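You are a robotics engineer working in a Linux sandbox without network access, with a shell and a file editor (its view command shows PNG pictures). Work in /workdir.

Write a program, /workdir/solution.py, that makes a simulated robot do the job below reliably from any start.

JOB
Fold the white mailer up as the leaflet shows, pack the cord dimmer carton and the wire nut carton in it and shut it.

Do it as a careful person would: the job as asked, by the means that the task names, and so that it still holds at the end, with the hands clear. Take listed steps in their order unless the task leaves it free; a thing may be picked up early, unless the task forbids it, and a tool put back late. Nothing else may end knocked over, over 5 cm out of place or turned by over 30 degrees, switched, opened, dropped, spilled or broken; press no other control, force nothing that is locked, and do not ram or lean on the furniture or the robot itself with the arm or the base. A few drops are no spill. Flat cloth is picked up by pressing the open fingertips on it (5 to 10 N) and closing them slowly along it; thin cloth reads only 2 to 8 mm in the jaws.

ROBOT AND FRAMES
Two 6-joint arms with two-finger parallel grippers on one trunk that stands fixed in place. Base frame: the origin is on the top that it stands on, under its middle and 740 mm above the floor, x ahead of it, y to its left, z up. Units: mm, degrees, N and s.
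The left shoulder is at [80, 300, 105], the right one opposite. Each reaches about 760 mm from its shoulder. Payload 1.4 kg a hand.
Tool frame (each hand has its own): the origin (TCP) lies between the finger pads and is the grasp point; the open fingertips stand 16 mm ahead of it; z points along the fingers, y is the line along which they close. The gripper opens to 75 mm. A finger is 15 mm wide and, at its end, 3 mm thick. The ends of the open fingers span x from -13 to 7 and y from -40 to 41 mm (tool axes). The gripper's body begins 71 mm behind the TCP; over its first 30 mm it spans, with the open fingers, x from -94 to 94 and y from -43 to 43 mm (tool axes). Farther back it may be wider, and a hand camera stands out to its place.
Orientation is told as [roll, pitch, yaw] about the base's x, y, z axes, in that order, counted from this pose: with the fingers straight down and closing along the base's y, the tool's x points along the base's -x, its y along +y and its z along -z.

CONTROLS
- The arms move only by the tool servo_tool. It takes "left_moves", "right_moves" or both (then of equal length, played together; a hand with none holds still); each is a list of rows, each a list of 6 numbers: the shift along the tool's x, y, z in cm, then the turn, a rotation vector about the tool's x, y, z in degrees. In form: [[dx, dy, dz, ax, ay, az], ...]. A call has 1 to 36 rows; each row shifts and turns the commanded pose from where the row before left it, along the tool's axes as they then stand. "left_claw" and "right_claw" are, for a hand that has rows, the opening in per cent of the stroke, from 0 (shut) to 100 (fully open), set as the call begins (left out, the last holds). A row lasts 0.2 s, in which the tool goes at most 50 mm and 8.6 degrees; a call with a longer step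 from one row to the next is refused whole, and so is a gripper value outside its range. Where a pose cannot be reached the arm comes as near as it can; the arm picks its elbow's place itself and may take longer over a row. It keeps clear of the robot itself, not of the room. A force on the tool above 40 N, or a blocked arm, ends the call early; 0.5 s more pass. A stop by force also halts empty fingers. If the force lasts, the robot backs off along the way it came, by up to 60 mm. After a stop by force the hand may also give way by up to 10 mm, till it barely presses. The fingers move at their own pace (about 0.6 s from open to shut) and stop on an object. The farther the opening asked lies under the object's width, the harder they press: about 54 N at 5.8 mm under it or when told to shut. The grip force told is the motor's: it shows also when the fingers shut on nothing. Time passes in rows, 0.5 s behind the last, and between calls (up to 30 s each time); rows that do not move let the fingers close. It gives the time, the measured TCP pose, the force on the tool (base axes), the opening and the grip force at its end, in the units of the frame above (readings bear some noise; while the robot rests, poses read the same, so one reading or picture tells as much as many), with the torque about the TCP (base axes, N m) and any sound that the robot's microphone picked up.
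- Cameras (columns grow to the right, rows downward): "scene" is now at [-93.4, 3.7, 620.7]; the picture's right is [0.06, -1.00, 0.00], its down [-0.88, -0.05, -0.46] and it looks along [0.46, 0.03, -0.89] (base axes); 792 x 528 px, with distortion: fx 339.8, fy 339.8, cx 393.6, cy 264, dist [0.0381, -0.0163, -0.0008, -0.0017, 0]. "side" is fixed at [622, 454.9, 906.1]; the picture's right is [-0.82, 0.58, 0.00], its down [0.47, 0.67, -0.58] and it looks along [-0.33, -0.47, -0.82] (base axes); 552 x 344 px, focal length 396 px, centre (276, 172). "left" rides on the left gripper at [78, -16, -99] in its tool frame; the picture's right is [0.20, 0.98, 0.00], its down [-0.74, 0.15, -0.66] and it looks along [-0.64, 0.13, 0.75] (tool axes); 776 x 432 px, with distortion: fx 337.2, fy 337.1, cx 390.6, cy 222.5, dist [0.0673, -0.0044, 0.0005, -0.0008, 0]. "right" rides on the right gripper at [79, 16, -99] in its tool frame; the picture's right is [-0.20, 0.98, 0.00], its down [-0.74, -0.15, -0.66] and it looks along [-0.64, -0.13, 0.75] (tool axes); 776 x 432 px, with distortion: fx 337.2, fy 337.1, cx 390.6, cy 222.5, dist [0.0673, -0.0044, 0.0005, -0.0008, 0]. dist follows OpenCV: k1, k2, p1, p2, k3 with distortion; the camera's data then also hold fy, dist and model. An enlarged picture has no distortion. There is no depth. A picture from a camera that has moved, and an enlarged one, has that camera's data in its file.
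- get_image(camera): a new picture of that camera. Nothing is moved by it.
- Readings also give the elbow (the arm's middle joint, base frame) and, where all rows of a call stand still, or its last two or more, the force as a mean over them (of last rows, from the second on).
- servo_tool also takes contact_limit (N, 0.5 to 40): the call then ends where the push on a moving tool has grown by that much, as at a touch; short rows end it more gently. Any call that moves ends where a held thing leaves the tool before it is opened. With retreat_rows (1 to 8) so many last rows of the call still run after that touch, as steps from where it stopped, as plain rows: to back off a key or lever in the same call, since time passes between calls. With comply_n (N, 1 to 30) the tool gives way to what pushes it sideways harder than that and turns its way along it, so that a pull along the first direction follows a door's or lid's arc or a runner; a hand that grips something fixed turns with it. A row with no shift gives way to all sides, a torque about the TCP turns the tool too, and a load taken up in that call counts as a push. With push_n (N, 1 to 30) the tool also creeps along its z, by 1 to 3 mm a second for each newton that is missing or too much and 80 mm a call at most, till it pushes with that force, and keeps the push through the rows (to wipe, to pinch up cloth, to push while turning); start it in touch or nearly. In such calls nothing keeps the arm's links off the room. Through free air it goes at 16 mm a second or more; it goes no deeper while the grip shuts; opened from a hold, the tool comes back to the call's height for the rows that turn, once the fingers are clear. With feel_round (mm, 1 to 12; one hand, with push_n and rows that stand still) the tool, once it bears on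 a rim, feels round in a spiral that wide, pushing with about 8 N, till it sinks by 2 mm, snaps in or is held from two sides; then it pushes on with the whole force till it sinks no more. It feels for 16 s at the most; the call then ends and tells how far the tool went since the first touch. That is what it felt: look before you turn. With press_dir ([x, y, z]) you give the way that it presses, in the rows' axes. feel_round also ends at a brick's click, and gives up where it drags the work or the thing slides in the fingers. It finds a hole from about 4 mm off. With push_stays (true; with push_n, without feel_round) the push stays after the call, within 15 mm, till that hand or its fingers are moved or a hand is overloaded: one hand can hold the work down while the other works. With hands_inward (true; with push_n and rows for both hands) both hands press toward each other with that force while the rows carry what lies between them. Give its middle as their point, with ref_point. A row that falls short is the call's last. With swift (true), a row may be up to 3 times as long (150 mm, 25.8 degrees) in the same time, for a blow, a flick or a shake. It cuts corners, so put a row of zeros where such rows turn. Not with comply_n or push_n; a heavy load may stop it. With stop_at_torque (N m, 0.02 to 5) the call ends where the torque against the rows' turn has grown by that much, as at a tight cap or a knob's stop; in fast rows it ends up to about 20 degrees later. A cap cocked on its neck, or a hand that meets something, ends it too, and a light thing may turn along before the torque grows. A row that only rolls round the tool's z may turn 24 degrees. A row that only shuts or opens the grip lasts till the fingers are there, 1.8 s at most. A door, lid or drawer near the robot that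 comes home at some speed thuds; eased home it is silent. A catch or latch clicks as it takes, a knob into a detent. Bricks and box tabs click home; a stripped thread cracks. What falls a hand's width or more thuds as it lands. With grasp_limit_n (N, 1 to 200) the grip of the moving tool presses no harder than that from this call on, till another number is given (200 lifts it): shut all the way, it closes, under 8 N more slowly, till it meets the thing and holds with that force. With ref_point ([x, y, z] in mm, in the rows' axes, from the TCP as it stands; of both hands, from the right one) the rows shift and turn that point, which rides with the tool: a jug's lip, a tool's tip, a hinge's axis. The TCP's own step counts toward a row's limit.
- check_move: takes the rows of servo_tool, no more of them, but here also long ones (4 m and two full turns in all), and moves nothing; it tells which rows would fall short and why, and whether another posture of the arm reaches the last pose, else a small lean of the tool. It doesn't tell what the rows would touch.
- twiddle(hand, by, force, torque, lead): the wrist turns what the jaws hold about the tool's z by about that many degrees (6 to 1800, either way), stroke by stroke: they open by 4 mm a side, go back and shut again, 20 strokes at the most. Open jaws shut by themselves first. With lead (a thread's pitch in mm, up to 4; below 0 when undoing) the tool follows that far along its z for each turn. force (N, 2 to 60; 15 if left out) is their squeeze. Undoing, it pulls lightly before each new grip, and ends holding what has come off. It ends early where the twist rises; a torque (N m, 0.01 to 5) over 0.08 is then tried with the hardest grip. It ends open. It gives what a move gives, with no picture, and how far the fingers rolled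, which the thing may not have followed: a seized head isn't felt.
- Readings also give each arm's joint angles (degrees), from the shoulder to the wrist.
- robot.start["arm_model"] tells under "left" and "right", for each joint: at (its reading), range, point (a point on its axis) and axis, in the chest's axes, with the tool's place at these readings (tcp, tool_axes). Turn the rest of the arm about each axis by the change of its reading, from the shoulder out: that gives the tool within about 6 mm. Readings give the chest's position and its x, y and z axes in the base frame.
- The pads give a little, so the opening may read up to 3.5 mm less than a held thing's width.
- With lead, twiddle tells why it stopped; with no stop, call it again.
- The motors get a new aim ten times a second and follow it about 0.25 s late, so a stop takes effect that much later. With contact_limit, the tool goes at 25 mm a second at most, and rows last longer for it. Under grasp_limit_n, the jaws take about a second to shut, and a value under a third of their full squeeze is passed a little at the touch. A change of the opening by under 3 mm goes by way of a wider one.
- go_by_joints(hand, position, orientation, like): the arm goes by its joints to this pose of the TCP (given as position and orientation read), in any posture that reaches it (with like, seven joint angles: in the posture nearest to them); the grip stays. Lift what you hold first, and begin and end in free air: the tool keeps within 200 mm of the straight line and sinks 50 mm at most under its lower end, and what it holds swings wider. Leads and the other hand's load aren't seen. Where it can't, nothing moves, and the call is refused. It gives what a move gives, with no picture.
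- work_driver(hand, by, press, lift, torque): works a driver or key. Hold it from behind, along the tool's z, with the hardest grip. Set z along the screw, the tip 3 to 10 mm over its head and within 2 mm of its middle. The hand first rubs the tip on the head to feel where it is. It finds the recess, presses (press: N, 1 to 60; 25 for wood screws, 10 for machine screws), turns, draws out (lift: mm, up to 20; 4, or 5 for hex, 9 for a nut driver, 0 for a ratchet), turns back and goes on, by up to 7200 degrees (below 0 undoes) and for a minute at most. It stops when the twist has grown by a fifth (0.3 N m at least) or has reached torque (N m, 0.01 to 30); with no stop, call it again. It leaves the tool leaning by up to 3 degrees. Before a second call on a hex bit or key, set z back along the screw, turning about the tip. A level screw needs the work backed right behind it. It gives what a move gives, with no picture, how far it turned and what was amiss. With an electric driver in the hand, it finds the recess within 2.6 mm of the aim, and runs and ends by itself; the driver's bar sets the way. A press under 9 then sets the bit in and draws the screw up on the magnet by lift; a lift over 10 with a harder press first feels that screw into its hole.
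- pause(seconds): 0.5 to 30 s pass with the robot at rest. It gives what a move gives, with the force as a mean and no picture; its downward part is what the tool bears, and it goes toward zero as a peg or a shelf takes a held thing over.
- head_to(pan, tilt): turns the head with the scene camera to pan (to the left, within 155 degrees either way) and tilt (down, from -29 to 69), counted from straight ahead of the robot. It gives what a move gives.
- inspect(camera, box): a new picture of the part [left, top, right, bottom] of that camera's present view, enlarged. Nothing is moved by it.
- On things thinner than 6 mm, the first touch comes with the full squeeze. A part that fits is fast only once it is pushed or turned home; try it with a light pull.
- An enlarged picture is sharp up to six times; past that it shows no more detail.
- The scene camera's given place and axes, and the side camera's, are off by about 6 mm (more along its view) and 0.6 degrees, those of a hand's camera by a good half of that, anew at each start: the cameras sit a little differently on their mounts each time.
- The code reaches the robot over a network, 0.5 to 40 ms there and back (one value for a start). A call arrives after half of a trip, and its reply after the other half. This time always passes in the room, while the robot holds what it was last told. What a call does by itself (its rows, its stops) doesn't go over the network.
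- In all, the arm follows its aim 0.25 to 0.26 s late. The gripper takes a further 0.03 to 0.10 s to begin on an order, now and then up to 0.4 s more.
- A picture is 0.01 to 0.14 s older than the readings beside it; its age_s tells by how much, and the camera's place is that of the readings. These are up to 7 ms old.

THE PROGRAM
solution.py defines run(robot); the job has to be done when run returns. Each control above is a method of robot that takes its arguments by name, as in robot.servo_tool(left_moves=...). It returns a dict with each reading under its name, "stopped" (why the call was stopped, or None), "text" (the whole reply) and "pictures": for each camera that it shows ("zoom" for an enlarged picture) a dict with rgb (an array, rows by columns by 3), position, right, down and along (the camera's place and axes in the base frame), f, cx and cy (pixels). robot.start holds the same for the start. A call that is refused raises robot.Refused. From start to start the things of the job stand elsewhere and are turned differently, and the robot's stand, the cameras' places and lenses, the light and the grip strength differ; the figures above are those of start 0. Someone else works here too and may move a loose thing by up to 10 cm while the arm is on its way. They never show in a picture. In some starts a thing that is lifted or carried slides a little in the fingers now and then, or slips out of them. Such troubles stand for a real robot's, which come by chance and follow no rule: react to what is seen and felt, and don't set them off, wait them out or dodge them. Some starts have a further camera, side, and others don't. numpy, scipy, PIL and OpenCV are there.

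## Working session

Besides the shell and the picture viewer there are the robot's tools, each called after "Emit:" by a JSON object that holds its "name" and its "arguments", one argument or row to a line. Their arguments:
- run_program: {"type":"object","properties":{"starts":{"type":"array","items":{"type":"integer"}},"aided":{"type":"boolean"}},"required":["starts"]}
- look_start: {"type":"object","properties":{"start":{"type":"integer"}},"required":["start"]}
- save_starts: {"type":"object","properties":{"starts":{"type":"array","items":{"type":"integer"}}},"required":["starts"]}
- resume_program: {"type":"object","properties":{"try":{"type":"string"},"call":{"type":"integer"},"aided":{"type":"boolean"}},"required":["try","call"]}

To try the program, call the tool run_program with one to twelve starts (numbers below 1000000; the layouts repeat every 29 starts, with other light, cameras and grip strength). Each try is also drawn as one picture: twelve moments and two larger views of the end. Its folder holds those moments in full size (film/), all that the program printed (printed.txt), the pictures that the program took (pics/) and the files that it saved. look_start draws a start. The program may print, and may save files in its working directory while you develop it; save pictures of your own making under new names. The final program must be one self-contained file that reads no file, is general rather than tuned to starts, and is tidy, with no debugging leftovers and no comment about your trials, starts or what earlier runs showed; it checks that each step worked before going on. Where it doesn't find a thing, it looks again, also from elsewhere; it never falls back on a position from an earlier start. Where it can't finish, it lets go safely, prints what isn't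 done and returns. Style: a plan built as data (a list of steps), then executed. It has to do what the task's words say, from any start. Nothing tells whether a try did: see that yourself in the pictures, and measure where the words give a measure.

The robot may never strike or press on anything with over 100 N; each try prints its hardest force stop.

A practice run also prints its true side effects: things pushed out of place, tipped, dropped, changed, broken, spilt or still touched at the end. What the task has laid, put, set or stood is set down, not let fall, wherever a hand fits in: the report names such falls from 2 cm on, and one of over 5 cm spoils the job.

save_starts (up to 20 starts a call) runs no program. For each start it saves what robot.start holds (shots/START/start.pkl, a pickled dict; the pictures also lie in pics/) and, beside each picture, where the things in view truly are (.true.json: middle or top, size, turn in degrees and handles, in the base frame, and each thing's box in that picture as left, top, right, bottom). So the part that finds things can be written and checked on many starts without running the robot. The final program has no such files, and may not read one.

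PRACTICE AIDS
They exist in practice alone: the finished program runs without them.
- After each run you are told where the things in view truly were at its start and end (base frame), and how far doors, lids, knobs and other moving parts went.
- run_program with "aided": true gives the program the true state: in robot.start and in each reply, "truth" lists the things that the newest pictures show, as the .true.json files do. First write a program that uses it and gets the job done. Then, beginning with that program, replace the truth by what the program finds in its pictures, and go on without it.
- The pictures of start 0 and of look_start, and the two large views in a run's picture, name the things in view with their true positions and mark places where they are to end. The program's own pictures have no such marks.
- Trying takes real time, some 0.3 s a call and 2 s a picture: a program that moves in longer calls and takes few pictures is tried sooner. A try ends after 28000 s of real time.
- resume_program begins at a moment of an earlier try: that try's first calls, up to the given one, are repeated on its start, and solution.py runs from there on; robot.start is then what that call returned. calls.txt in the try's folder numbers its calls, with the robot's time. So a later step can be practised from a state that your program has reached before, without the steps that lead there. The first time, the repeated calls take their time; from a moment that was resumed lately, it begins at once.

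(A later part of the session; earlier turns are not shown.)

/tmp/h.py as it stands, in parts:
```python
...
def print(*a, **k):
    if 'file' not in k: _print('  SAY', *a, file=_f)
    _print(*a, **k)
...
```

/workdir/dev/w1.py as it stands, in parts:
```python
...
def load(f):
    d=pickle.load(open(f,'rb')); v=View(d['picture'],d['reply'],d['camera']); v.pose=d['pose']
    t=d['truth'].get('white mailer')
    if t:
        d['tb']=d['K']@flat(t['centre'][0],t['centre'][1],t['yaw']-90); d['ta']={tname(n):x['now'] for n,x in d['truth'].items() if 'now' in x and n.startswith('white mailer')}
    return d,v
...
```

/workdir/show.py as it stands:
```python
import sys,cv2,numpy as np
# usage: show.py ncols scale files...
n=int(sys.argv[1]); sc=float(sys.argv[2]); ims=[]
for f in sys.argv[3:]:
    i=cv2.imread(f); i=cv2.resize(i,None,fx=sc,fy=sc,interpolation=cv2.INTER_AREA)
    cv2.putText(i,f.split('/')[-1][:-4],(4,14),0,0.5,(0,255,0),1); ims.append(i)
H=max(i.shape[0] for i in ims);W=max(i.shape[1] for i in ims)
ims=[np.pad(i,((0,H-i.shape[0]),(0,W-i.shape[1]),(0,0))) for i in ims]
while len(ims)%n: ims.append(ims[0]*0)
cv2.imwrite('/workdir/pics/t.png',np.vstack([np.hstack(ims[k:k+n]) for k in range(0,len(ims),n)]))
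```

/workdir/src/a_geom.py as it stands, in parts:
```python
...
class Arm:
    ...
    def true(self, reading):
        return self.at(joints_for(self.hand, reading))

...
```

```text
truly, at the end (base frame, mm): white mailer middle [290.0, 2.0, 2.0], turned -91.0 degrees; cord dimmer carton middle [288.0, 4.0, 12.0], turned 88.0 degrees; white mailer inside top [294.0, 2.0, 3.0], turned -91.0 degrees; wire nut carton middle [286.0, 3.0, 30.0], turned -91.0 degrees; white mailer left wall top middle [292.0, 87.0, 65.0], turned to 91.0 degrees (shut 90.0, open 0.0); white mailer right wall top middle [288.0, -83.0, 64.0], turned to 94.9 degrees (shut 90.0, open 0.0); white mailer left outer wall middle [292.0, 91.0, 33.0], turned to 89.6 degrees (shut 90.0, open 0.0); white mailer left front ear middle [262.0, 88.0, 33.0], turned to 89.4 degrees (shut 90.0, open 0.0); white mailer right outer wall middle [288.0, -86.0, 33.0], turned to 89.6 degrees (shut 90.0, open 0.0); white mailer right front ear middle [258.0, -82.0, 33.0], turned to 89.4 degrees (shut 90.0, open 0.0); white mailer left inner wall middle [292.0, 84.0, 34.0], turned to 88.4 degrees (shut 90.0, open 0.0); white mailer left lid wing middle [293.0, 79.0, 39.0], turned to 90.9 degrees (shut 90.0, open 0.0); white mailer right inner wall middle [288.0, -79.0, 33.0], turned to 84.4 degrees (shut 90.0, open 0.0); white mailer left back ear middle [320.0, 87.0, 31.0], turned to 89.5 degrees (shut 90.0, open 0.0); white mailer right lid wing middle [290.0, -75.0, 39.0], turned to 90.3 degrees (shut 90.0, open 0.0); white mailer right back ear middle [316.0, -84.0, 31.0], turned to 89.5 degrees (shut 90.0, open 0.0)
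truly, parts that move: white mailer right front ear turns from 90 (shut) to 0 (open) degrees: -0 at the start, -53.4 to 148.8 on the way, 89.4 at the end; white mailer right inner wall turns from 90 (shut) to 0 (open) degrees: -0 at the start, -0 to 110.7 on the way, 84.4 at the end; white mailer right wall top turns from 90 (shut) to 0 (open) degrees: -0 at the start, -0.6 to 99 on the way, 94.9 at the end; white mailer right outer wall turns from 90 (shut) to 0 (open) degrees: -0 at the start, -3.9 to 90.4 on the way, 89.6 at the end; white mailer front wall turns from 90 (shut) to 0 (open) degrees: 0 at the start, -24.2 to 155.1 on the way, 87.1 at the end; white mailer right back ear turns from 90 (shut) to 0 (open) degrees: 0 at the start, 0 to 151.5 on the way, 89.5 at the end; white mailer left front ear turns from 90 (shut) to 0 (open) degrees: -0 at the start, -53.4 to 148.9 on the way, 89.4 at the end; white mailer left inner wall turns from 90 (shut) to 0 (open) degrees: -0 at the start, -0 to 111.9 on the way, 88.4 at the end
The mailer is folded, packed and shut.

start 246: the program ran to its end; ended at 761 s after 414 calls; force stops 0; side effects: none; picture: runs/091_start246/film.png
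truly, at the start (base frame, mm): white mailer middle [244.0, 172.0, 2.0], turned 106.0 degrees; cord dimmer carton middle [138.0, 615.0, 9.0], turned -59.0 degrees; white mailer inside top [240.0, 171.0, 3.0], turned 106.0 degrees; wire nut carton middle [94.0, -107.0, 9.0], turned -158.0 degrees; white mailer right front ear middle [292.0, 298.0, 2.0], turned to -0.0 degrees (shut 90.0, open 0.0); white mailer front wall middle [324.0, 195.0, 2.0], turned to 0.0 degrees (shut 90.0, open 0.0); white mailer right outer wall middle [211.0, 287.0, 2.0], turned to -0.0 degrees (shut 90.0, open 0.0); white mailer right wall top middle [201.0, 320.0, 2.0], turned to -0.0 degrees (shut 90.0, open 0.0); white mailer left front ear middle [353.0, 91.0, 2.0], turned to -0.0 degrees (shut 90.0, open 0.0); white mailer right inner wall middle [191.0, 353.0, 2.0], turned to -0.0 degrees (shut 90.0, open 0.0); white mailer right back ear middle [136.0, 252.0, 2.0], turned to 0.0 degrees (shut 90.0, open 0.0); white mailer left outer wall middle [278.0, 57.0, 2.0], turned to -0.0 degrees (shut 90.0, open 0.0); white mailer back wall middle [164.0, 148.0, 2.0], turned to -0.0 degrees (shut 90.0, open 0.0); white mailer left wall top middle [288.0, 23.0, 2.0], turned to -0.0 degrees (shut 90.0, open 0.0); white mailer left inner wall middle [297.0, -9.0, 2.0], turned to -0.0 degrees (shut 90.0, open 0.0); white mailer left back ear middle [196.0, 46.0, 2.0], turned to 0.0 degrees (shut 90.0, open 0.0)
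truly, at the end (base frame, mm): white mailer middle [291.0, -9.0, 2.0], turned -88.0 degrees; cord dimmer carton middle [287.0, -10.0, 12.0], turned 92.0 degrees; white mailer inside top [295.0, -9.0, 3.0], turned -88.0 degrees; wire nut carton middle [287.0, -11.0, 30.0], turned 92.0 degrees; white mailer right wall top middle [294.0, -94.0, 64.0], turned to 94.5 degrees (shut 90.0, open 0.0); white mailer left wall top middle [288.0, 76.0, 64.0], turned to 93.0 degrees (shut 90.0, open 0.0); white mailer right outer wall middle [294.0, -97.0, 33.0], turned to 89.6 degrees (shut 90.0, open 0.0); white mailer right front ear middle [263.0, -95.0, 33.0], turned to 89.4 degrees (shut 90.0, open 0.0); white mailer left outer wall middle [288.0, 80.0, 33.0], turned to 89.6 degrees (shut 90.0, open 0.0); white mailer right inner wall middle [293.0, -90.0, 33.0], turned to 84.8 degrees (shut 90.0, open 0.0); white mailer right lid wing middle [295.0, -86.0, 39.0], turned to 90.3 degrees (shut 90.0, open 0.0); white mailer left front ear middle [257.0, 75.0, 33.0], turned to 89.4 degrees (shut 90.0, open 0.0); white mailer right back ear middle [322.0, -93.0, 31.0], turned to 89.5 degrees (shut 90.0, open 0.0); white mailer left inner wall middle [288.0, 73.0, 34.0], turned to 86.4 degrees (shut 90.0, open 0.0); white mailer left back ear middle [316.0, 77.0, 31.0], turned to 89.5 degrees (shut 90.0, open 0.0); white mailer left lid wing middle [289.0, 68.0, 39.0], turned to 90.7 degrees (shut 90.0, open 0.0)
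truly, parts that move: white mailer right front ear turns from 90 (shut) to 0 (open) degrees: -0 at the start, -41 to 148.2 on the way, 89.4 at the end; white mailer front wall turns from 90 (shut) to 0 (open) degrees: 0 at the start, -23.8 to 151.8 on the way, 86 at the end; white mailer right outer wall turns from 90 (shut) to 0 (open) degrees: -0 at the start, -4.6 to 90.4 on the way, 89.6 at the end; white mailer right wall top turns from 90 (shut) to 0 (open) degrees: -0 at the start, -0.6 to 98.5 on the way, 94.5 at the end; white mailer left front ear turns from 90 (shut) to 0 (open) degrees: -0 at the start, -41 to 148.9 on the way, 89.4 at the end; white mailer right inner wall turns from 90 (shut) to 0 (open) degrees: -0 at the start, -0.1 to 109.9 on the way, 84.8 at the end; white mailer right back ear turns from 90 (shut) to 0 (open) degrees: 0 at the start, 0 to 151.6 on the way, 89.5 at the end; white mailer left outer wall turns from 90 (shut) to 0 (open) degrees: -0 at the start, -2.5 to 90.4 on the way, 89.6 at the end
The mailer is folded, packed and shut.
```

```bash
cd /workdir; cat dev/ends.py; python3 dev/ends.py 091; grep -n -i "stop" runs/091_start242/calls.txt | cut -c1-260; grep -n -i "stop" runs/091_start244/calls.txt | cut -c1-260
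```

```text
import sys,glob,cv2,numpy as np
ims=[]
for d in sorted(glob.glob('/workdir/runs/%s_start*'%sys.argv[1])):
    z=sorted(glob.glob(d+'/pics/*zoom.png')) or sorted(glob.glob(d+'/pics/*scene.png'))
    im=cv2.resize(cv2.imread(z[-1]),(396,264),interpolation=cv2.INTER_AREA); cv2.putText(im,d.split('start')[1],(5,20),0,.6,(0,255,0),2); ims.append(im)
while len(ims)%4: ims.append(ims[0]*0)
cv2.imwrite('/workdir/pics/t.png',np.vstack([np.hstack(ims[k:k+4]) for k in range(0,len(ims),4)]))
```

View /workdir/pics/t.png

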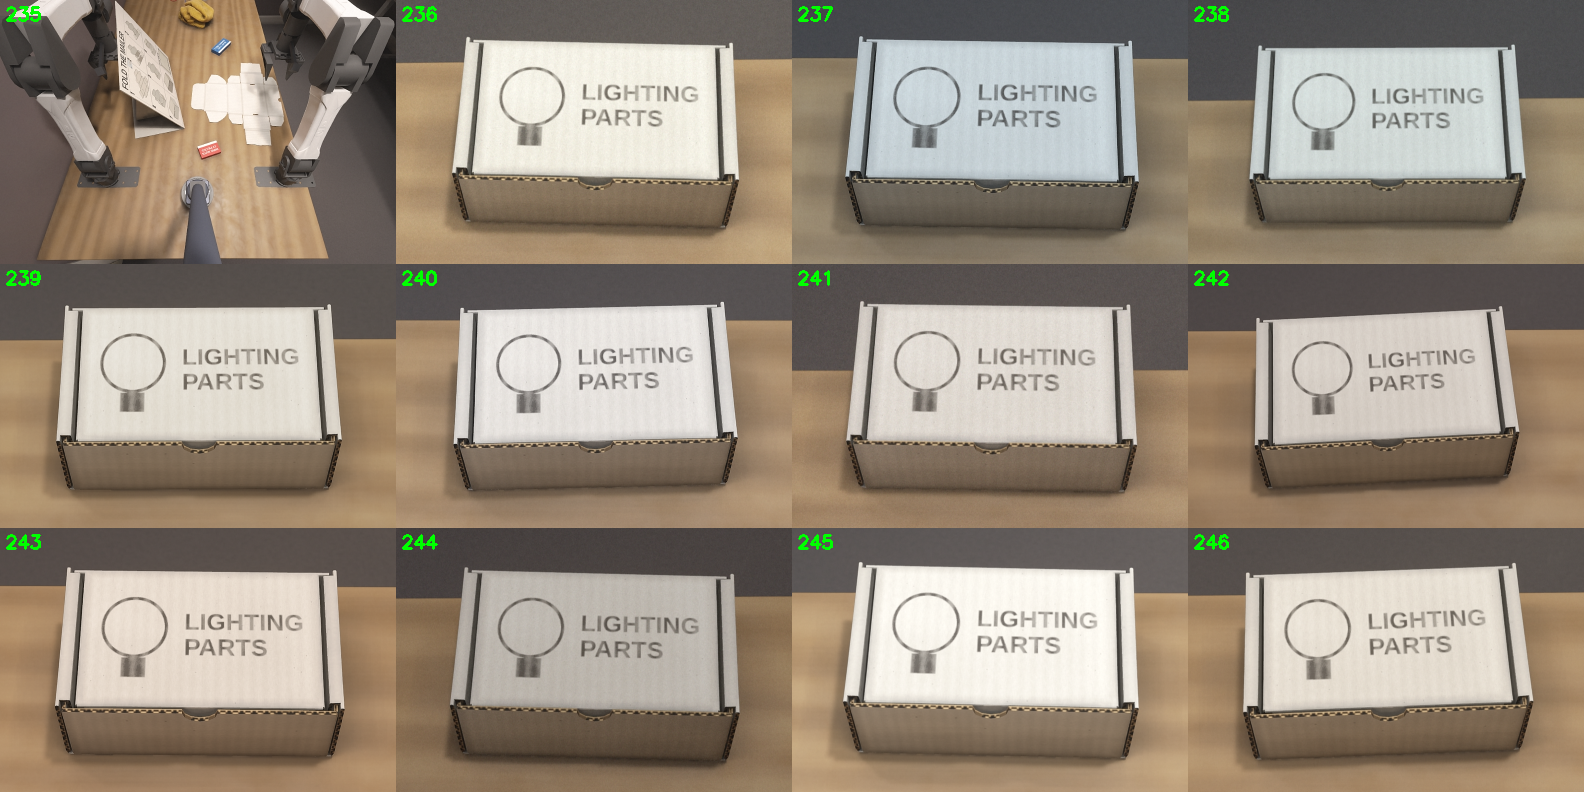

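```bash
cd /workdir && ls shots/3 shots/3/pics; python3 - <<'E'
import json,glob
for f in sorted(glob.glob('/workdir/shots/3/pics/*scene*.true.json')):
    d=json.load(open(f))
    for t in (d if isinstance(d,list) else d.get('things',d)):
        if 'white mailer ' not in str(t.get('name','')): print(t)
E
python3 show.py 2 1.0 shots/3/pics/000_scene.png shots/3/pics/000_left.png shots/3/pics/000_right.png $(ls shots/3/pics/000_side.png 2>/dev/null)
```

```text
shots/3:
pics
start.pkl

shots/3/pics:
000_left.json
000_left.png
000_left.true.json
000_right.json
000_right.png
000_right.true.json
000_scene.json
000_scene.png
000_scene.true.json
000_side.json
000_side.png
000_side.true.json
{'name': 'white mailer', 'centre': [398.0, -248.0, 2.0], 'size': [176.0, 103.0, 3.0], 'yaw': -4.0, 'tilt': 0, 'foot_top_z': [0.0, 3.0], 'box': [352, 208, 419, 273]}
{'name': 'cord dimmer carton', 'centre': [732.0, -126.0, 9.0], 'size': [110.0, 50.0, 18.0], 'yaw': -37.0, 'tilt': 0, 'foot_top_z': [0.0, 18.0], 'box': [279, 152, 311, 184]}
{'name': 'wire nut carton', 'centre': [155.0, -43.0, 9.0], 'size': [75.0, 48.0, 18.0], 'yaw': 110.0, 'tilt': 0, 'foot_top_z': [0.0, 18.0], 'box': [315, 338, 363, 386]}
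{'name': 'mailer leaflet', 'centre': [431.0, 191.0, 133.0], 'size': [420.0, 193.0, 265.0], 'yaw': 13.0, 'tilt': 0, 'foot_top_z': [0.0, 265.0], 'box': [34, 148, 278, 408]}
```

View /workdir/pics/t.png

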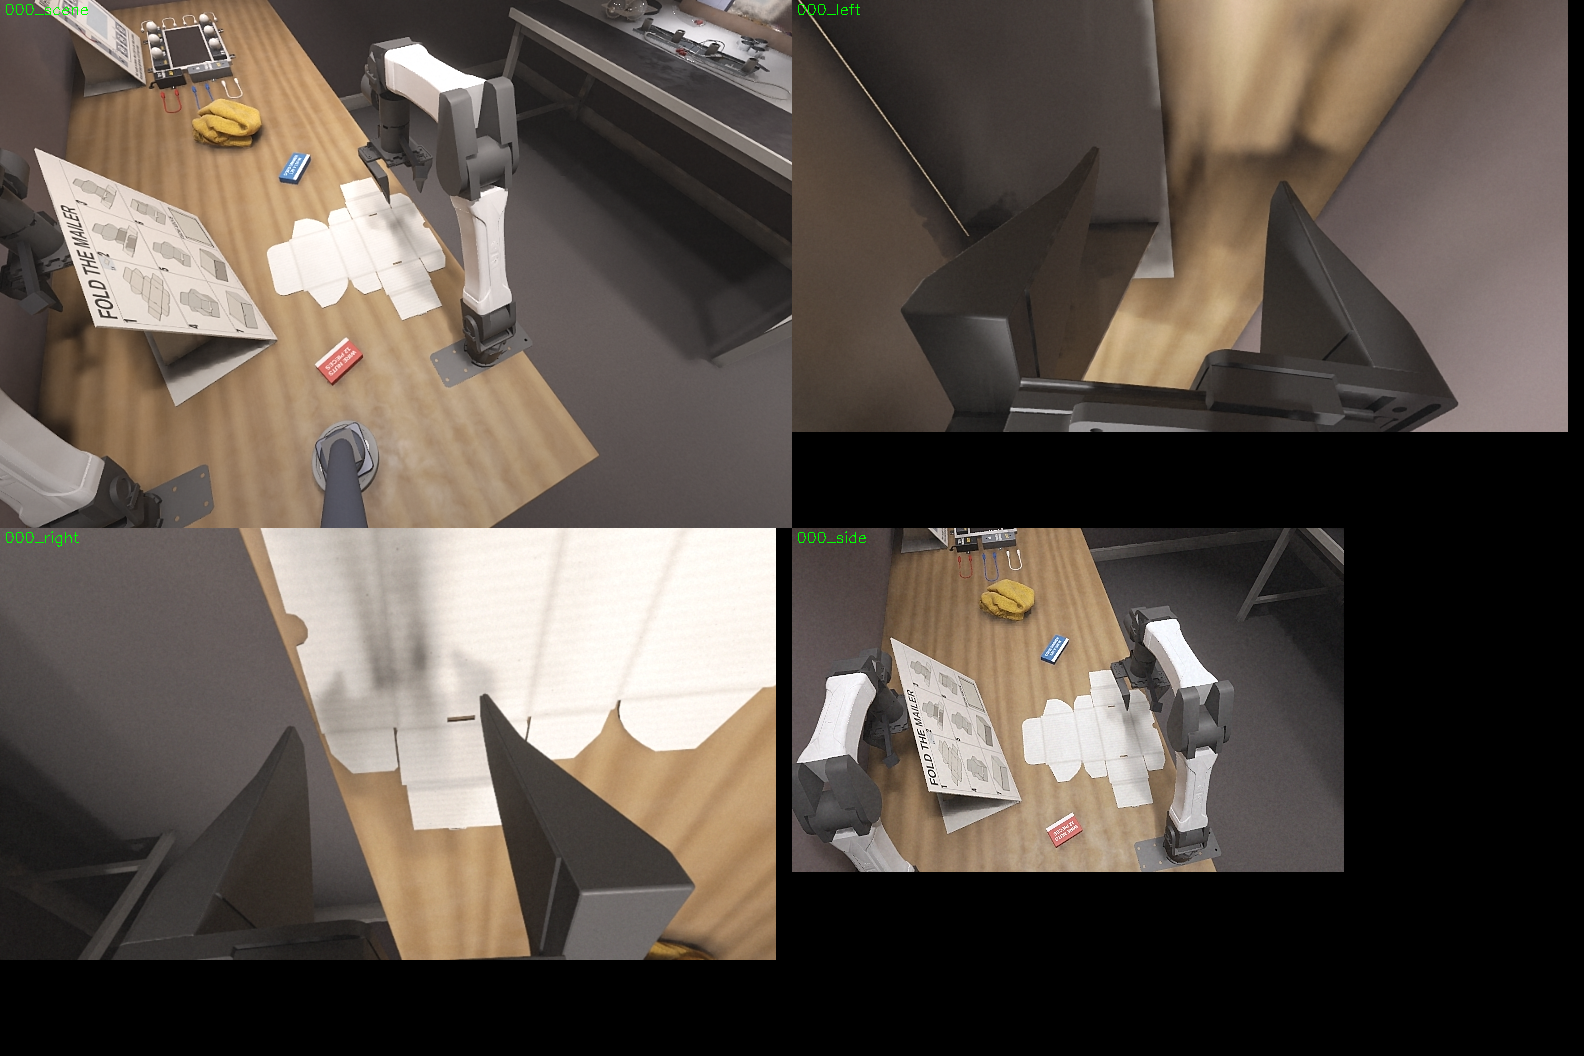

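View /workdir/runs/091_start235/film.png

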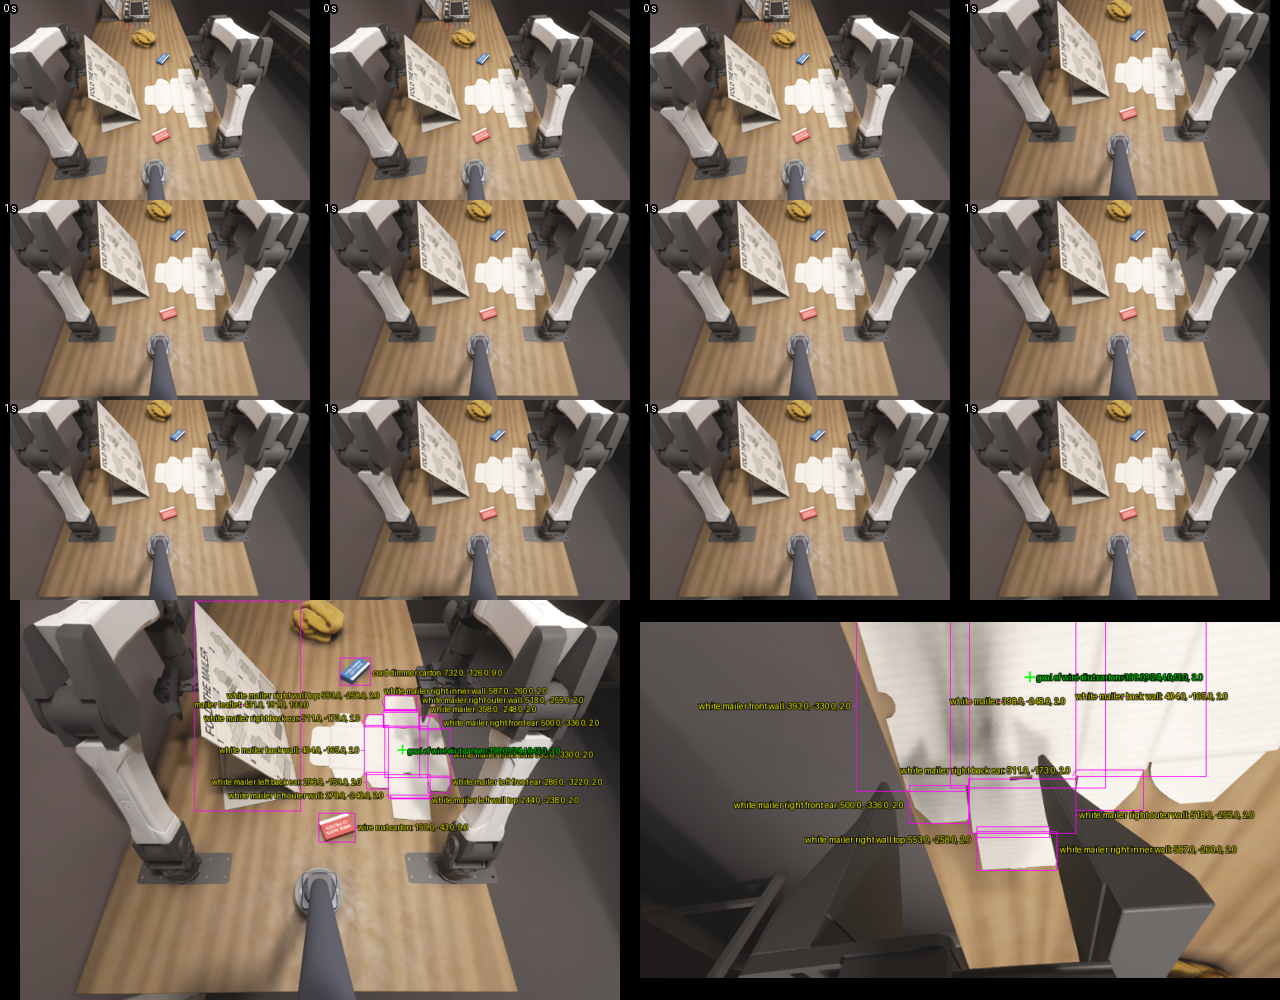

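```bash
cd /workdir && cat dev/dry2.py; cat dev/L.py; ls dev; cat src/h_fold.py
```

```text
# kinematic dry run of the whole plan on layouts: python3 dev/dry2.py [upto] layouts...
import sys, traceback
exec(open('/workdir/dev/L.py').read())
class Fake:
    class Refused(Exception): pass
    def __init__(s, start):
        s.T = {h: read_pose(start, h) for h in SIDE}; s.w = {h: 75 for h in SIDE}; s.t = 0; s.n = 0; s.start = s.rep(); s.held = 2.2; s.track = []
    def rep(s):
        r = dict(t=s.t, stopped=None, text='click')
        for h, T in s.T.items():
            r[h + '_position'] = T[:3, 3]; r[h + '_orientation'] = Rotation.from_matrix(T[:3, :3] @ np.diag([-1., 1, -1])).as_euler('xyz', degrees=True)
            r[h + '_width'] = s.w[h]; r[h + '_joint angles'] = [0] * 7; r[h + '_ft_force'] = np.zeros(3); r[h + '_grasp_force'] = 57
        return r
    def servo_tool(s, **k):
        for h in s.T:
            if h + '_claw' in k: s.w[h] = max(s.held, k[h + '_claw'] * .75)
            for row in k.get(h + '_moves', []):
                assert np.linalg.norm(row[:3]) <= 5.001 and np.linalg.norm(row[3:]) <= 8.601, ('row too long', row)
                s.T[h] = s.T[h] @ twist(np.array(row) * [10, 10, 10, 1, 1, 1]); s.track.append((h, s.T[h], s.w[h], s.step))
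        s.t += .5 + .2 * max(len(k.get(h + '_moves', [])) for h in s.T); s.n += 1
        return s.rep()
    def pause(s, seconds): s.t += seconds; return s.rep()
    def go_by_joints(s, **k): return s.rep()
    def check_move(s, **k):
        h = list(k)[0][:-6]; T = s.T[h]; arm = Arm(h); m = 99
        for row in k[h + '_moves']: T = T @ twist(np.array(row) * [10, 10, 10, 1, 1, 1]); m = min(m, arm.room(arm.true(T)))
        return dict(text='every row' if m > -3 else 'would fall short')
    def head_to(s, **k): return s.rep()
_pk = Counter()
def packed(job, name): _pk[name] += 1; job.robot.held = 2.2; return _pk[name] % 2 == 0
_ld = Arm.loaded
def _loaded(s, T, *a): s.last = T, _ld(s, T, *a); return s.last[1]
Arm.loaded = _loaded
class Dry(Job):
    def now(s, h):
        T = super().now(h); L = getattr(s.arm[h], 'last', None)
        return L[0] if L and gap(T, L[1])[0] < 1 else T
    def view(s, *a, **k): return None
    def look(s, expected=()): dict.update(s.angles, expected)
    def confirm(s): pass
    def close_view(s): return None
    def find_carton(s, name): s.park(0); return s.C[name]
    def map_table(s, v): pass
    def spot(s, view, name, guess, radius): s.robot.held = CARTONS[name].size[1]; s.cur = name; return guess
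    def grip(s, hand, width, force=200, rows=3):
        if force == 13: s.robot.held = 68
        super().grip(hand, width, force, rows)
        if width > 50 and getattr(s, 'cur', None) and s.goal(hand)[2, 3] < 40:
            s.C[s.cur] = level(s.goal(hand) @ pose((0,0,16))); print('   put', s.cur[:4], s.C[s.cur][:2, 3].round(), round(yaw_of(s.C[s.cur]))); s.cur = None
        if force != 22: s.robot.held = 2.2
    def play(s, paths, *a, **k):
        for h, p in paths.items():
            m = [min(s.arm[h].margin(T), s.arm[h].room(T) + 8) for T in p]; i = int(np.argmin(m))
            if m[i] < 2.5:
                fr = [f for f in traceback.extract_stack() if f.name not in ('go', 'travel', 'go_both', 'grip', 'play', 'reach', 'steer')][-1]
                print('   margin %.1f room %.0f' % (s.arm[h].margin(p[i]), s.arm[h].room(p[i])), h, i, len(p), s.arm[h].joints(p[i]).round(), fr.name, fr.lineno)
        return super().play(paths, *a, **k)
def dry(i, steps, verbose=False):
    start = pickle.load(open('/workdir/shots/%d/start.pkl' % i, 'rb')); T = truth(i); f = Fake(start); job = Dry(f)
    t = T['white mailer']; job.box = flat(*t['centre'][:2], t['yaw'] - 90)
    job.C = {n: flat(*T[n]['centre'][:2], T[n]['yaw']) for n in CARTONS}
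    yy, xx = np.mgrid[:301, :301] * 5. - 750; xx += 150
    v = View(start['pictures']['scene'], start); Job.map_table(job, v)
    col = np.nonzero(job.table_top()[:, 150])[0].min(); row = np.nonzero(job.table_top()[130])[0].max()
    top = (xx <= xx[0, row]) & (yy >= yy[min(col, np.nonzero(job.table_top()[:, 120])[0].min()), 0]) & (xx > -100); job.bare |= top & ~job.seen & (np.hypot(xx - 60, abs(yy) - 300) > 150) & (yy < 400)
    print('layout', i, job.box[:2, 3], round(yaw_of(job.box)), [C[:2, 3] for C in job.C.values()])
    for step in steps:
        if step.action in (calibrate, find_blank): continue
        f.step = step.what; t0, c0 = f.t, time.time()
        try: perform(job, step)
        except Exception as e:
            print('   FAILED', step.what, repr(e))
            if not isinstance(e, (Stuck, Trouble)): traceback.print_exc()
            break
        if verbose or time.time() - c0 > 8: print('  %-45s %4.0f s  (cpu %.1f)' % (step.what, f.t - t0, time.time() - c0))
    return f
if __name__ == '__main__':
    if sys.argv[1] == 'all':
        f = dry(int(sys.argv[2]), PLAN[:17] + [Step('x', lambda j: j.look({'left outer': 51, 'left top': 46, 'left inner': 62, 'right outer': 51, 'right top': 46, 'right inner': 62}))] + PLAN[15:] + [Step('x', lambda j: j.look({'lid': 54, 'flap': 40, 'back': 91})), PLAN[-1]], True); print(f.t, f.n); pickle.dump(f.track, open('/tmp/track.pkl', 'wb'))
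    else:
        for i in sys.argv[1:]: dry(int(i), PLAN[:6] + ([Step('x', lambda j: (setattr(j, 'box', j.home), print('   edge', j.table_edge)))] + [s for s in PLAN if s.action is pack]))
import pickle,json,glob,time,os
for f in sorted(glob.glob('/workdir/src/[a-j]_*.py')): exec(open(f).read())
np.set_printoptions(precision=2,suppress=True,linewidth=200)
def stack(M,ang): return np.array([M@F for F in folded(ang).values()])
def overlay(view,box,angles,sc=1,camera=None):
    camera=view.pose if camera is None else camera; frames=placed_panels(box,angles)
    im=view.rgb[...,::-1].astype('u1').copy(); im[view.free<.5]//=2
    im=cv2.resize(im,None,fx=sc,fy=sc)
    panel,points,out=open_rims(apply(inv(box),camera[:3,3]),angles); uv=view.project(each(frames[panel],points),camera)
    for p in uv: cv2.circle(im,tuple(((p+.5)*sc*16-8).astype(int)),16,(0,0,255),-1,shift=4)
    return im
def montage(ims,n):
    H=max(i.shape[0] for i in ims);W=max(i.shape[1] for i in ims)
    ims=[np.pad(i,((0,H-i.shape[0]),(0,W-i.shape[1]),(0,0))) for i in ims]
    while len(ims)%n: ims.append(ims[0]*0)
    cv2.imwrite('/workdir/pics/t.png',np.vstack([np.hstack(ims[k:k+n]) for k in range(0,len(ims),n)]))
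def truth(i):
    T={}
    for c in ('scene','side','left','right'):
        try:
            for t in json.load(open('/workdir/shots/%d/pics/000_%s.true.json'%(i,c)))['things']: T[t['name']]=t
        except Exception: pass
    return T
L.py
always.py
c1.py
c2.py
c3.py
c4.py
d.py
dry.py
dry2.py
dry3.py
dry4.py
e1.py
e2.py
e3.py
e4.py
e5.py
e6.py
e7.py
ed.py
ends.py
f1.py
f2.py
f3.py
fin.py
g1.py
g2.py
g3.py
g4.py
g5.py
g6.py
g7.py
geo.py
h.py
hl.py
k1.py
k2.py
k3.py
k4.py
k5.py
kin.py
lg.py
lg2.py
lib0.py
lidm.py
mkcal.py
mkcal2.py
ov.py
pl.py
s10.py
s11.py
s12.py
s13.py
s14.py
s15.py
s16.py
s17.py
s18.py
s19.py
s20.py
s21.py
sides.py
sim.py
stop.py
sum.sh
sw.py
t1.py
t2.py
tc.py
tc2.py
tc3.py
tg.py
tk.py
truth.py
u1.py
u2.py
u3.py
u4.py
v1.py
v2.py
v3.py
v4.py
v5.py
vis0.py
w1.py
w2.py
w3.py
w4.py
w5.py
w6.py
x.py
y.py


# ---------------------------------------------------------------- front wall and back wall

CREASE = np.array([51.5, 0, 1.5])
CORNER_GRIP = pointing((86.5, 66, 1.5), toward(30), toward(120))
MIDDLE_GRIP = pointing((86.5, -25, 1.5), toward(0), toward(-90))
CLEAR_OF_MAST = 340  # how far out the box has to be for its lid to rise past the mast


def front_wall(angle):
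    return folded({'front': angle})['front']


def pinch(job, hand, what):
    job.grip(hand, 0)
    if not 1 < job.width(hand) < 4.5:
        raise Trouble('the %s is not in the fingers' % what)


def release(job, hand, width, back):
    job.grip(hand, width, rows=2)
    job.go(hand, backed(job.goal(hand), back))


def break_front_edge(job):
    """Squeezes the flat front wall between crease and edge and rolls it up, so that its edge stays off the table."""
    def at(angle, width, depth, x=44):
        return job.box @ tool((x, 40, 3 - depth), Y, (-angle, 0), (1, -width / 2, 16))

    job.reach({'left': at(-2.5, 75, -50)}, {'left': 75})
    job.confirm()
    job.go('left', at(-2.5, 75, -8))
    job.go('left', at(-2.5, 75, 14), mm=7)
    job.grip('left', 45, 13, 1)
    width = job.width('left')
    x = apply(inv(job.box) @ job.now('left'), (1, -width / 2, 16))[0]
    if width < 55:
        raise Trouble('the finger missed the edge of the front wall')
    job.go('left', at(13, width, 14, x), deg=3)
    job.wait(5)
    job.go('left', at(6.5, job.width('left'), 12, x), deg=4)
    job.go('left', at(6.5, 75, 10, x), width=75, grasp_limit_n=200)
    job.go('left', at(5, 75, -2, x), at(0, 75, -50, x))


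def take_front_wall(job):
    """Wedges a finger under the front wall, pinches it and folds it up, while the other hand holds the blank."""
    def wedge(x, z):
        return job.box @ placed((x, 70, z), (front_wall(40) @ CORNER_GRIP)[:3, :3], (7, 18, 16))

    def wall(angle):
        return job.box @ front_wall(angle) @ CORNER_GRIP

    hold, first = job.box @ placed((-175, -110, 3), leaning(240, 8, 150)), max(job.angles['front'], 40)
    if job.angles['front'] < 25:
        job.reach({'right': raised(hold, 50), 'left': wedge(126, 40)}, {'right': 10, 'left': 30})
        job.confirm()
        job.go_both({'right': raised(hold, 7), 'left': wedge(124, 6)})
        job.go_both({'right': job.arm['right'].loaded(hold, -22 * Z), 'left': wedge(124, -0.5)}, mm=5)
        for z in (-0.5, 2, 4):  # the fingertip has to go higher if it catches on the table's edge
            job.go('left', wedge(124, z), wedge(106, z), mm=5)
            job.go('left', wall(first), mm=6)
            if gap(job.now('left'), wall(first))[0] < 14:
                break
    else:
        job.reach({'left': backed(wall(first), 45)}, {'left': 50})
        job.confirm()
        job.go('left', wall(first), mm=6)
    pinch(job, 'left', 'front wall')
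    job.play({'left': [raised(wall(a), -4) for a in np.linspace(first + 5, 80, 6)]})
    if job.angles['front'] < 25:
        job.go('right', raised(hold, 60))
    return inv(job.box @ front_wall(80)) @ job.now('left')


def raise_walls(job):
    """With the back wall held flat, swings the floor over onto it by the front wall, and back again."""
    def carrying(box, swing, angle, slide=0):
        return box @ pose(apply(turn(CREASE * [-1, 1, 1], -Y, swing), CREASE) - CREASE + slide * X) @ front_wall(angle) @ grip

    def wall_at(swing):
        return np.interp(swing, (0, 50, 85, 120, 141), (80, 72, 76, 98, 114))

    def swung(swing, strut, push, slide):
        force = job.box[:3, :3] @ rot(-Y, swing) @ (-strut, 0, push)
        return job.arm['left'].loaded(carrying(job.box, swing, wall_at(swing), slide), force, apply(inv(grip), CREASE + 60 * Y))

    grip = take_front_wall(job)
    job.play({'left': [carrying(K, 0, 80) for K in line(job.box, flat(322, -5, -4), 12, 4)]})
    job.box = level(job.now('left') @ inv(carrying(np.eye(4), 0, 80)))
    hold = job.box @ placed((-94, -64, 3), leaning(221, 40, 292))
    job.travel({'right': raised(hold, 60)}, {'right': 0})
    job.go('right', raised(hold, 10), hold)
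    job.go('right', job.arm['right'].loaded(hold, -18 * Z))
    job.play({'left': [swung(a, 4 + a / 60, 1 + a / 50, -6) for a in np.linspace(6, 117, 19)]})
    job.go('right', hold, backed(hold, 55), pose((0, -45, 125)) @ backed(hold, 55), parked('right'))
    job.play({'left': [swung(a, 5, 4, -4) for a in np.linspace(122, 141, 4)]})
    job.wait(9)
    away = CLEAR_OF_MAST - job.box[0, 3]
    job.play({'left': [swung(a, 5, 1, slide) for a, slide in np.linspace((135, 4), (100, away), 6)]
              + [swung(a, 5, -1.5, away) for a in np.linspace(95, 55, 8)]})
    job.box = job.box @ flat(away, 0, 0)
    shift = untwist(inv(job.box) @ flat(305, -10, 0))
    job.play({'left': [carrying(job.box @ twist(shift * k / 9), a, wall_at(a)) for k, a in enumerate(np.linspace(48, 0, 9), 1)]})
    job.box = job.box @ twist(shift)
    job.play({'left': [raised(carrying(job.box, 0, a), -4) for a in np.linspace(85, 120, 6)]})
    job.wait(7)
    job.go('left', carrying(job.box, 0, 75))
    release(job, 'left', 40, 50)


def slide_box(job, hand, grip, path, aside=0, look=True):
    """Pinches the front wall and slides the box along the path. The hand comes and goes along the wall, from `aside`."""
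    T = job.box @ front_wall(job.angles['front']) @ grip
    job.reach({hand: T @ pose((aside, 0, -50))}, {hand: 32})
    if look:
        job.confirm()
    job.go(hand, backed(T, 50), T)
    pinch(job, hand, 'front wall')
    grip = inv(job.box) @ job.now(hand)
    job.play({hand: [K @ grip for K in path]})
    job.box = level(job.now(hand) @ inv(grip))
    release(job, hand, 32, 60)
    job.go(hand, job.goal(hand) @ pose((aside, 0, 0)))


def slide_home(job, **options):
    hand = 'left' if job.box[1, 3] > -50 else 'right'
    slide_box(job, hand, sided(hand, MIDDLE_GRIP), line(job.box, job.home, 12, 6), **options)


def turn_box(job):
    """Turns the box so that its front wall faces the robot."""
    far = -60 < yaw_of(job.box) < 100
    if far:
        slide_box(job, 'left', CORNER_GRIP, line(job.box, flat(min(job.table_edge - 30, 300), 15, 111), 12, 7.2))
    slide_home(job, look=not far)


def bring_back(job):
    """Brings the turned box back if it has strayed. Once its side walls stand, it may lie nearer the table's edge."""
    if job.angles['front'] < 78 or job.angles['lid'] > 20:
        return
    (mm, degrees), border = gap(job.box, job.home), 35 if job.angles['right inner'] > 60 else 47
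    if degrees < 60 and (mm > 25 or degrees > 6 or job.box[0, 3] > job.table_edge - border):
        slide_home(job, aside=130)
        job.park()
        job.look()


# ---------------------------------------------------------------- ears
# From here on, poses are given for the left hand at the turned box; Job.on mirrors them for the right one.

def panel(name, angles):
    return HALF_TURN @ folded(angles)[name]


@contextmanager
def side_held(job, hand, approach, width):
    """Holds the flat side panel down with the other hand, while this one begins at `approach`."""
    other = OTHER[hand]
    hold = job.on(other, placed((0, 180, 3), leaning(90, 20, 90)))
    job.reach({other: backed(hold, 70), hand: approach}, {other: 66, hand: width})
    job.confirm()
    job.go(other, backed(hold, 10), hold, mm=15)
    job.go(other, job.arm[other].loaded(hold, -22 * Z))
    yield
    job.go(other, hold, backed(hold, 70))


def stand_front_wall(job):
    """Pushes the front wall far inward, so that it springs back to upright."""
    def at(angle, off=0):
        F = panel('front', {'front': angle})
        R = leaning(150, np.interp(angle, (70, 120), (34, 16)), 95)
        return job.on('left', poking(apply(F, (103.5, -35, -off)), F[:3, 2], R))

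    first = job.angles['front']
    with side_held(job, 'left', raised(at(first, 18), 50), 0):
        job.go('left', at(first, 18), *[at(a) for a in np.linspace(first, 140, 9)])
        for force, angle in ((12, 146), (20, 150)):
            inward = (job.box @ front_wall(angle))[:3, 2]
            job.go('left', job.arm['left'].loaded(at(angle), force * unit(inward - 0.5 * Z)))
        job.wait(11)
        job.go('left', *[at(a) for a in np.linspace(142, 85, 7)], at(85, 12), raised(at(85, 12), 50))


def fold_back_ear(job, hand):
    """Pushes the ear round low down, where the wall does not give way."""
    def at(angle, off=0):
        F = panel('left back ear', {'back': job.angles['back'], 'left back ear': angle})
        u = np.clip((angle - 15) / 130, 0, 1)
        R = leaning(*[np.interp(angle, (10, 65, 145), v) for v in ((93, 120, 172), (56, 54, 36), (182, 215, 90))])
        point = apply(F, (-63.5 - 8 * u, u - 123, 0)) - off * unit(F[:3, 2] * [1, 1, 0])
        return job.on(hand, poking(point, F[:3, 2], R))

    first = job.angles[hand + ' back ear']
    with side_held(job, hand, backed(at(first, 24), 60), 0):
        job.go(hand, at(first, 24))
        job.go(hand, *[at(a) for a in np.linspace(first, 135, 16)], mm=9, deg=8.4)
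        job.wait(9)
        job.go(hand, *[at(a) for a in np.linspace(127, 110, 4)], deg=8.4)
        job.go(hand, raised(at(110), 75))


def fold_front_ear(job, hand):
    """Pinches the ear and folds it far round, then sets the wall upright by it."""
    def at(angle, wall=min(job.angles['front'], 86)):
        grip = pointing((85.5, -118, 1.5), toward(-8), toward(82))
        F = panel('left front ear', {'front': wall, 'left front ear': angle})
        return job.on(hand, F @ turn(apply(grip, TIP), -X, max(18 - angle, 0)) @ grip)

    first = job.angles[hand + ' front ear']
    with side_held(job, hand, backed(at(first), 60), 48):
        job.go(hand, at(first), at(max(first, 12)))
        job.play({hand: [at(max(first, 18))] * 3}, {hand: 0})
        job.play({hand: [at(a) for a in np.linspace(max(first, 18) + 7, 149, 17)]})
        job.wait(8)
        job.go(hand, *[at(*knot) for knot in np.linspace((142, 87), (115, 94), 5)])
        job.grip(hand, 26, rows=2)
        job.go(hand, backed(at(112, 88), 60))


# ---------------------------------------------------------------- side walls
# The worker's knots: how far out and how high its inner fingertip is, its lean outward and toward the robot, its x.

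RAISE = [(194, 25, 52, -3, -12), (183, 50, 53, -2, -12), (167, 75, 50, 5, -12), (150, 93, 46, 15, -12),
         (131, 106, 42, 24, -12), (110, 113, 36, 28, -12), (88, 116, 30, 30, -12), (68, 112, 24, 32, -12)]
OVER = [(54, 102, 20, 35, -8), (46, 86, 17, 37, -4), (46, 68, 15, 38, 0)]
OVER_AGAIN = [(140, 85, 50, 20, -12), (96, 82, 50, 28, -10), (70, 82, 38, 32, -6), OVER[-1]]
DOWN = [(44, 54, 10, 40, 4), (42, 40, 5, 41, 8), (41, 22, 0, 41, 9)]


def worker(job, hand, knot, width=0):
    out, z, lean_out, lean_in, x = knot
    return job.on(hand, placed((x, out, z), rot(X, -lean_out) @ leaning(180, lean_in, 180), (1, -width / 2, 16)))


def lid_holder(job, hand, angle):
    return job.on(hand, panel('back', {'back': angle}) @ pointing((-156.5, -66, 1.5), toward(250), toward(340)))


def raise_side(job, hand):
    """Raises a side panel and bends it over the ears. The other hand, on the lid, tips the box to let
    a finger under, then holds it down and draws the back wall upright. A panel that has sprung open needs no tipping."""
    other, lean = OTHER[hand], job.angles['back']
    hold, upright = lid_holder(job, other, lean), lid_holder(job, other, max(lean, 84))
    near = turn(apply(backed(hold, 68), TIP), Z, 10 * SIDE[other]) @ backed(hold, 68)
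    sprung = job.angles[hand + ' top'] + job.angles[hand + ' inner'] > 50
    first = worker(job, hand, OVER_AGAIN[0], 50) if sprung else worker(job, hand, (250, 60, 48, -3, -12))
    job.reach({other: near, hand: first}, {other: 50, hand: 50 if sprung else 0})
    job.confirm()
    job.go_both({other: hold, hand: first if sprung else worker(job, hand, (240, 6, 48, -3, -12))})
    pinch(job, other, 'lid')
    if not sprung:
        tipped = job.on(hand, turn((0, -88, 0), X, 5)) @ inv(job.on(hand, np.eye(4))) @ upright
        job.go(other, upright, raised(tipped, 3))
        job.go(hand, worker(job, hand, (197, 5, 48, -3, -12)), mm=10)
    job.go(other, upright, job.arm[other].loaded(upright, -18 * Z), mm=10)
    if not sprung:
        job.go(hand, *[worker(job, hand, knot) for knot in RAISE], mm=12)
        job.go(hand, worker(job, hand, RAISE[-1], 50), width=50, mm=9)
    job.go(other, job.arm[other].loaded(lid_holder(job, other, 91), -13 * Z + 2.5 * job.box[:3, 0]))
    job.go(hand, *[worker(job, hand, knot, 50) for knot in (OVER_AGAIN if sprung else OVER)], mm=12)


def ease(job, hand):
    """Goes from the full squeeze to a light grip. The gripper follows such a change only from a hard squeeze."""
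    for _ in range(4):
        job.grip(hand, 0, 8)
        if job.reply[hand + '_grasp_force'] < 17:
            return
        job.grip(hand, 14, rows=1)
        job.grip(hand, 0, rows=1)


def roll_side(job, hand):
    """Rolls a side wall in, squeezes it, drags its tab down into the slot under a light grip and presses it home."""
    def astride(z):
        return worker(job, hand, (80, z, 0, 39, 9), 10)

    def on_top(z):
        return job.on(hand, placed((0, 84, z), leaning(180, 18, 90), (1.5, 0, 16)))

    other, clicks = OTHER[hand], job.clicks
    raise_side(job, hand)
    job.go(hand, *[worker(job, hand, knot, 50) for knot in DOWN], mm=12)
    for _ in range(2):
        job.go(hand, worker(job, hand, (59, 20, 0, 41, 9), 32), width=32, mm=8)
        job.go(hand, astride(21), width=0)
        ease(job, hand)
        job.go(hand, astride(10), mm=3)
        job.go(hand, astride(14), width=30, grasp_limit_n=200)
        if job.clicks > clicks:
            break
    job.go(hand, backed(job.goal(hand), 80))
    job.go(hand, on_top(100), width=0)
    job.go(hand, on_top(69), on_top(66), job.arm[hand].loaded(on_top(66), -22 * Z))
    job.go(other, lid_holder(job, other, 90), lid_holder(job, other, 83), mm=6)
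    job.grip(other, 44)
    job.go(other, backed(lid_holder(job, other, 85), 73))
    job.go(hand, on_top(66), on_top(100))
    if job.clicks == clicks:
        raise Trouble('the tab did not click into its slot')
```

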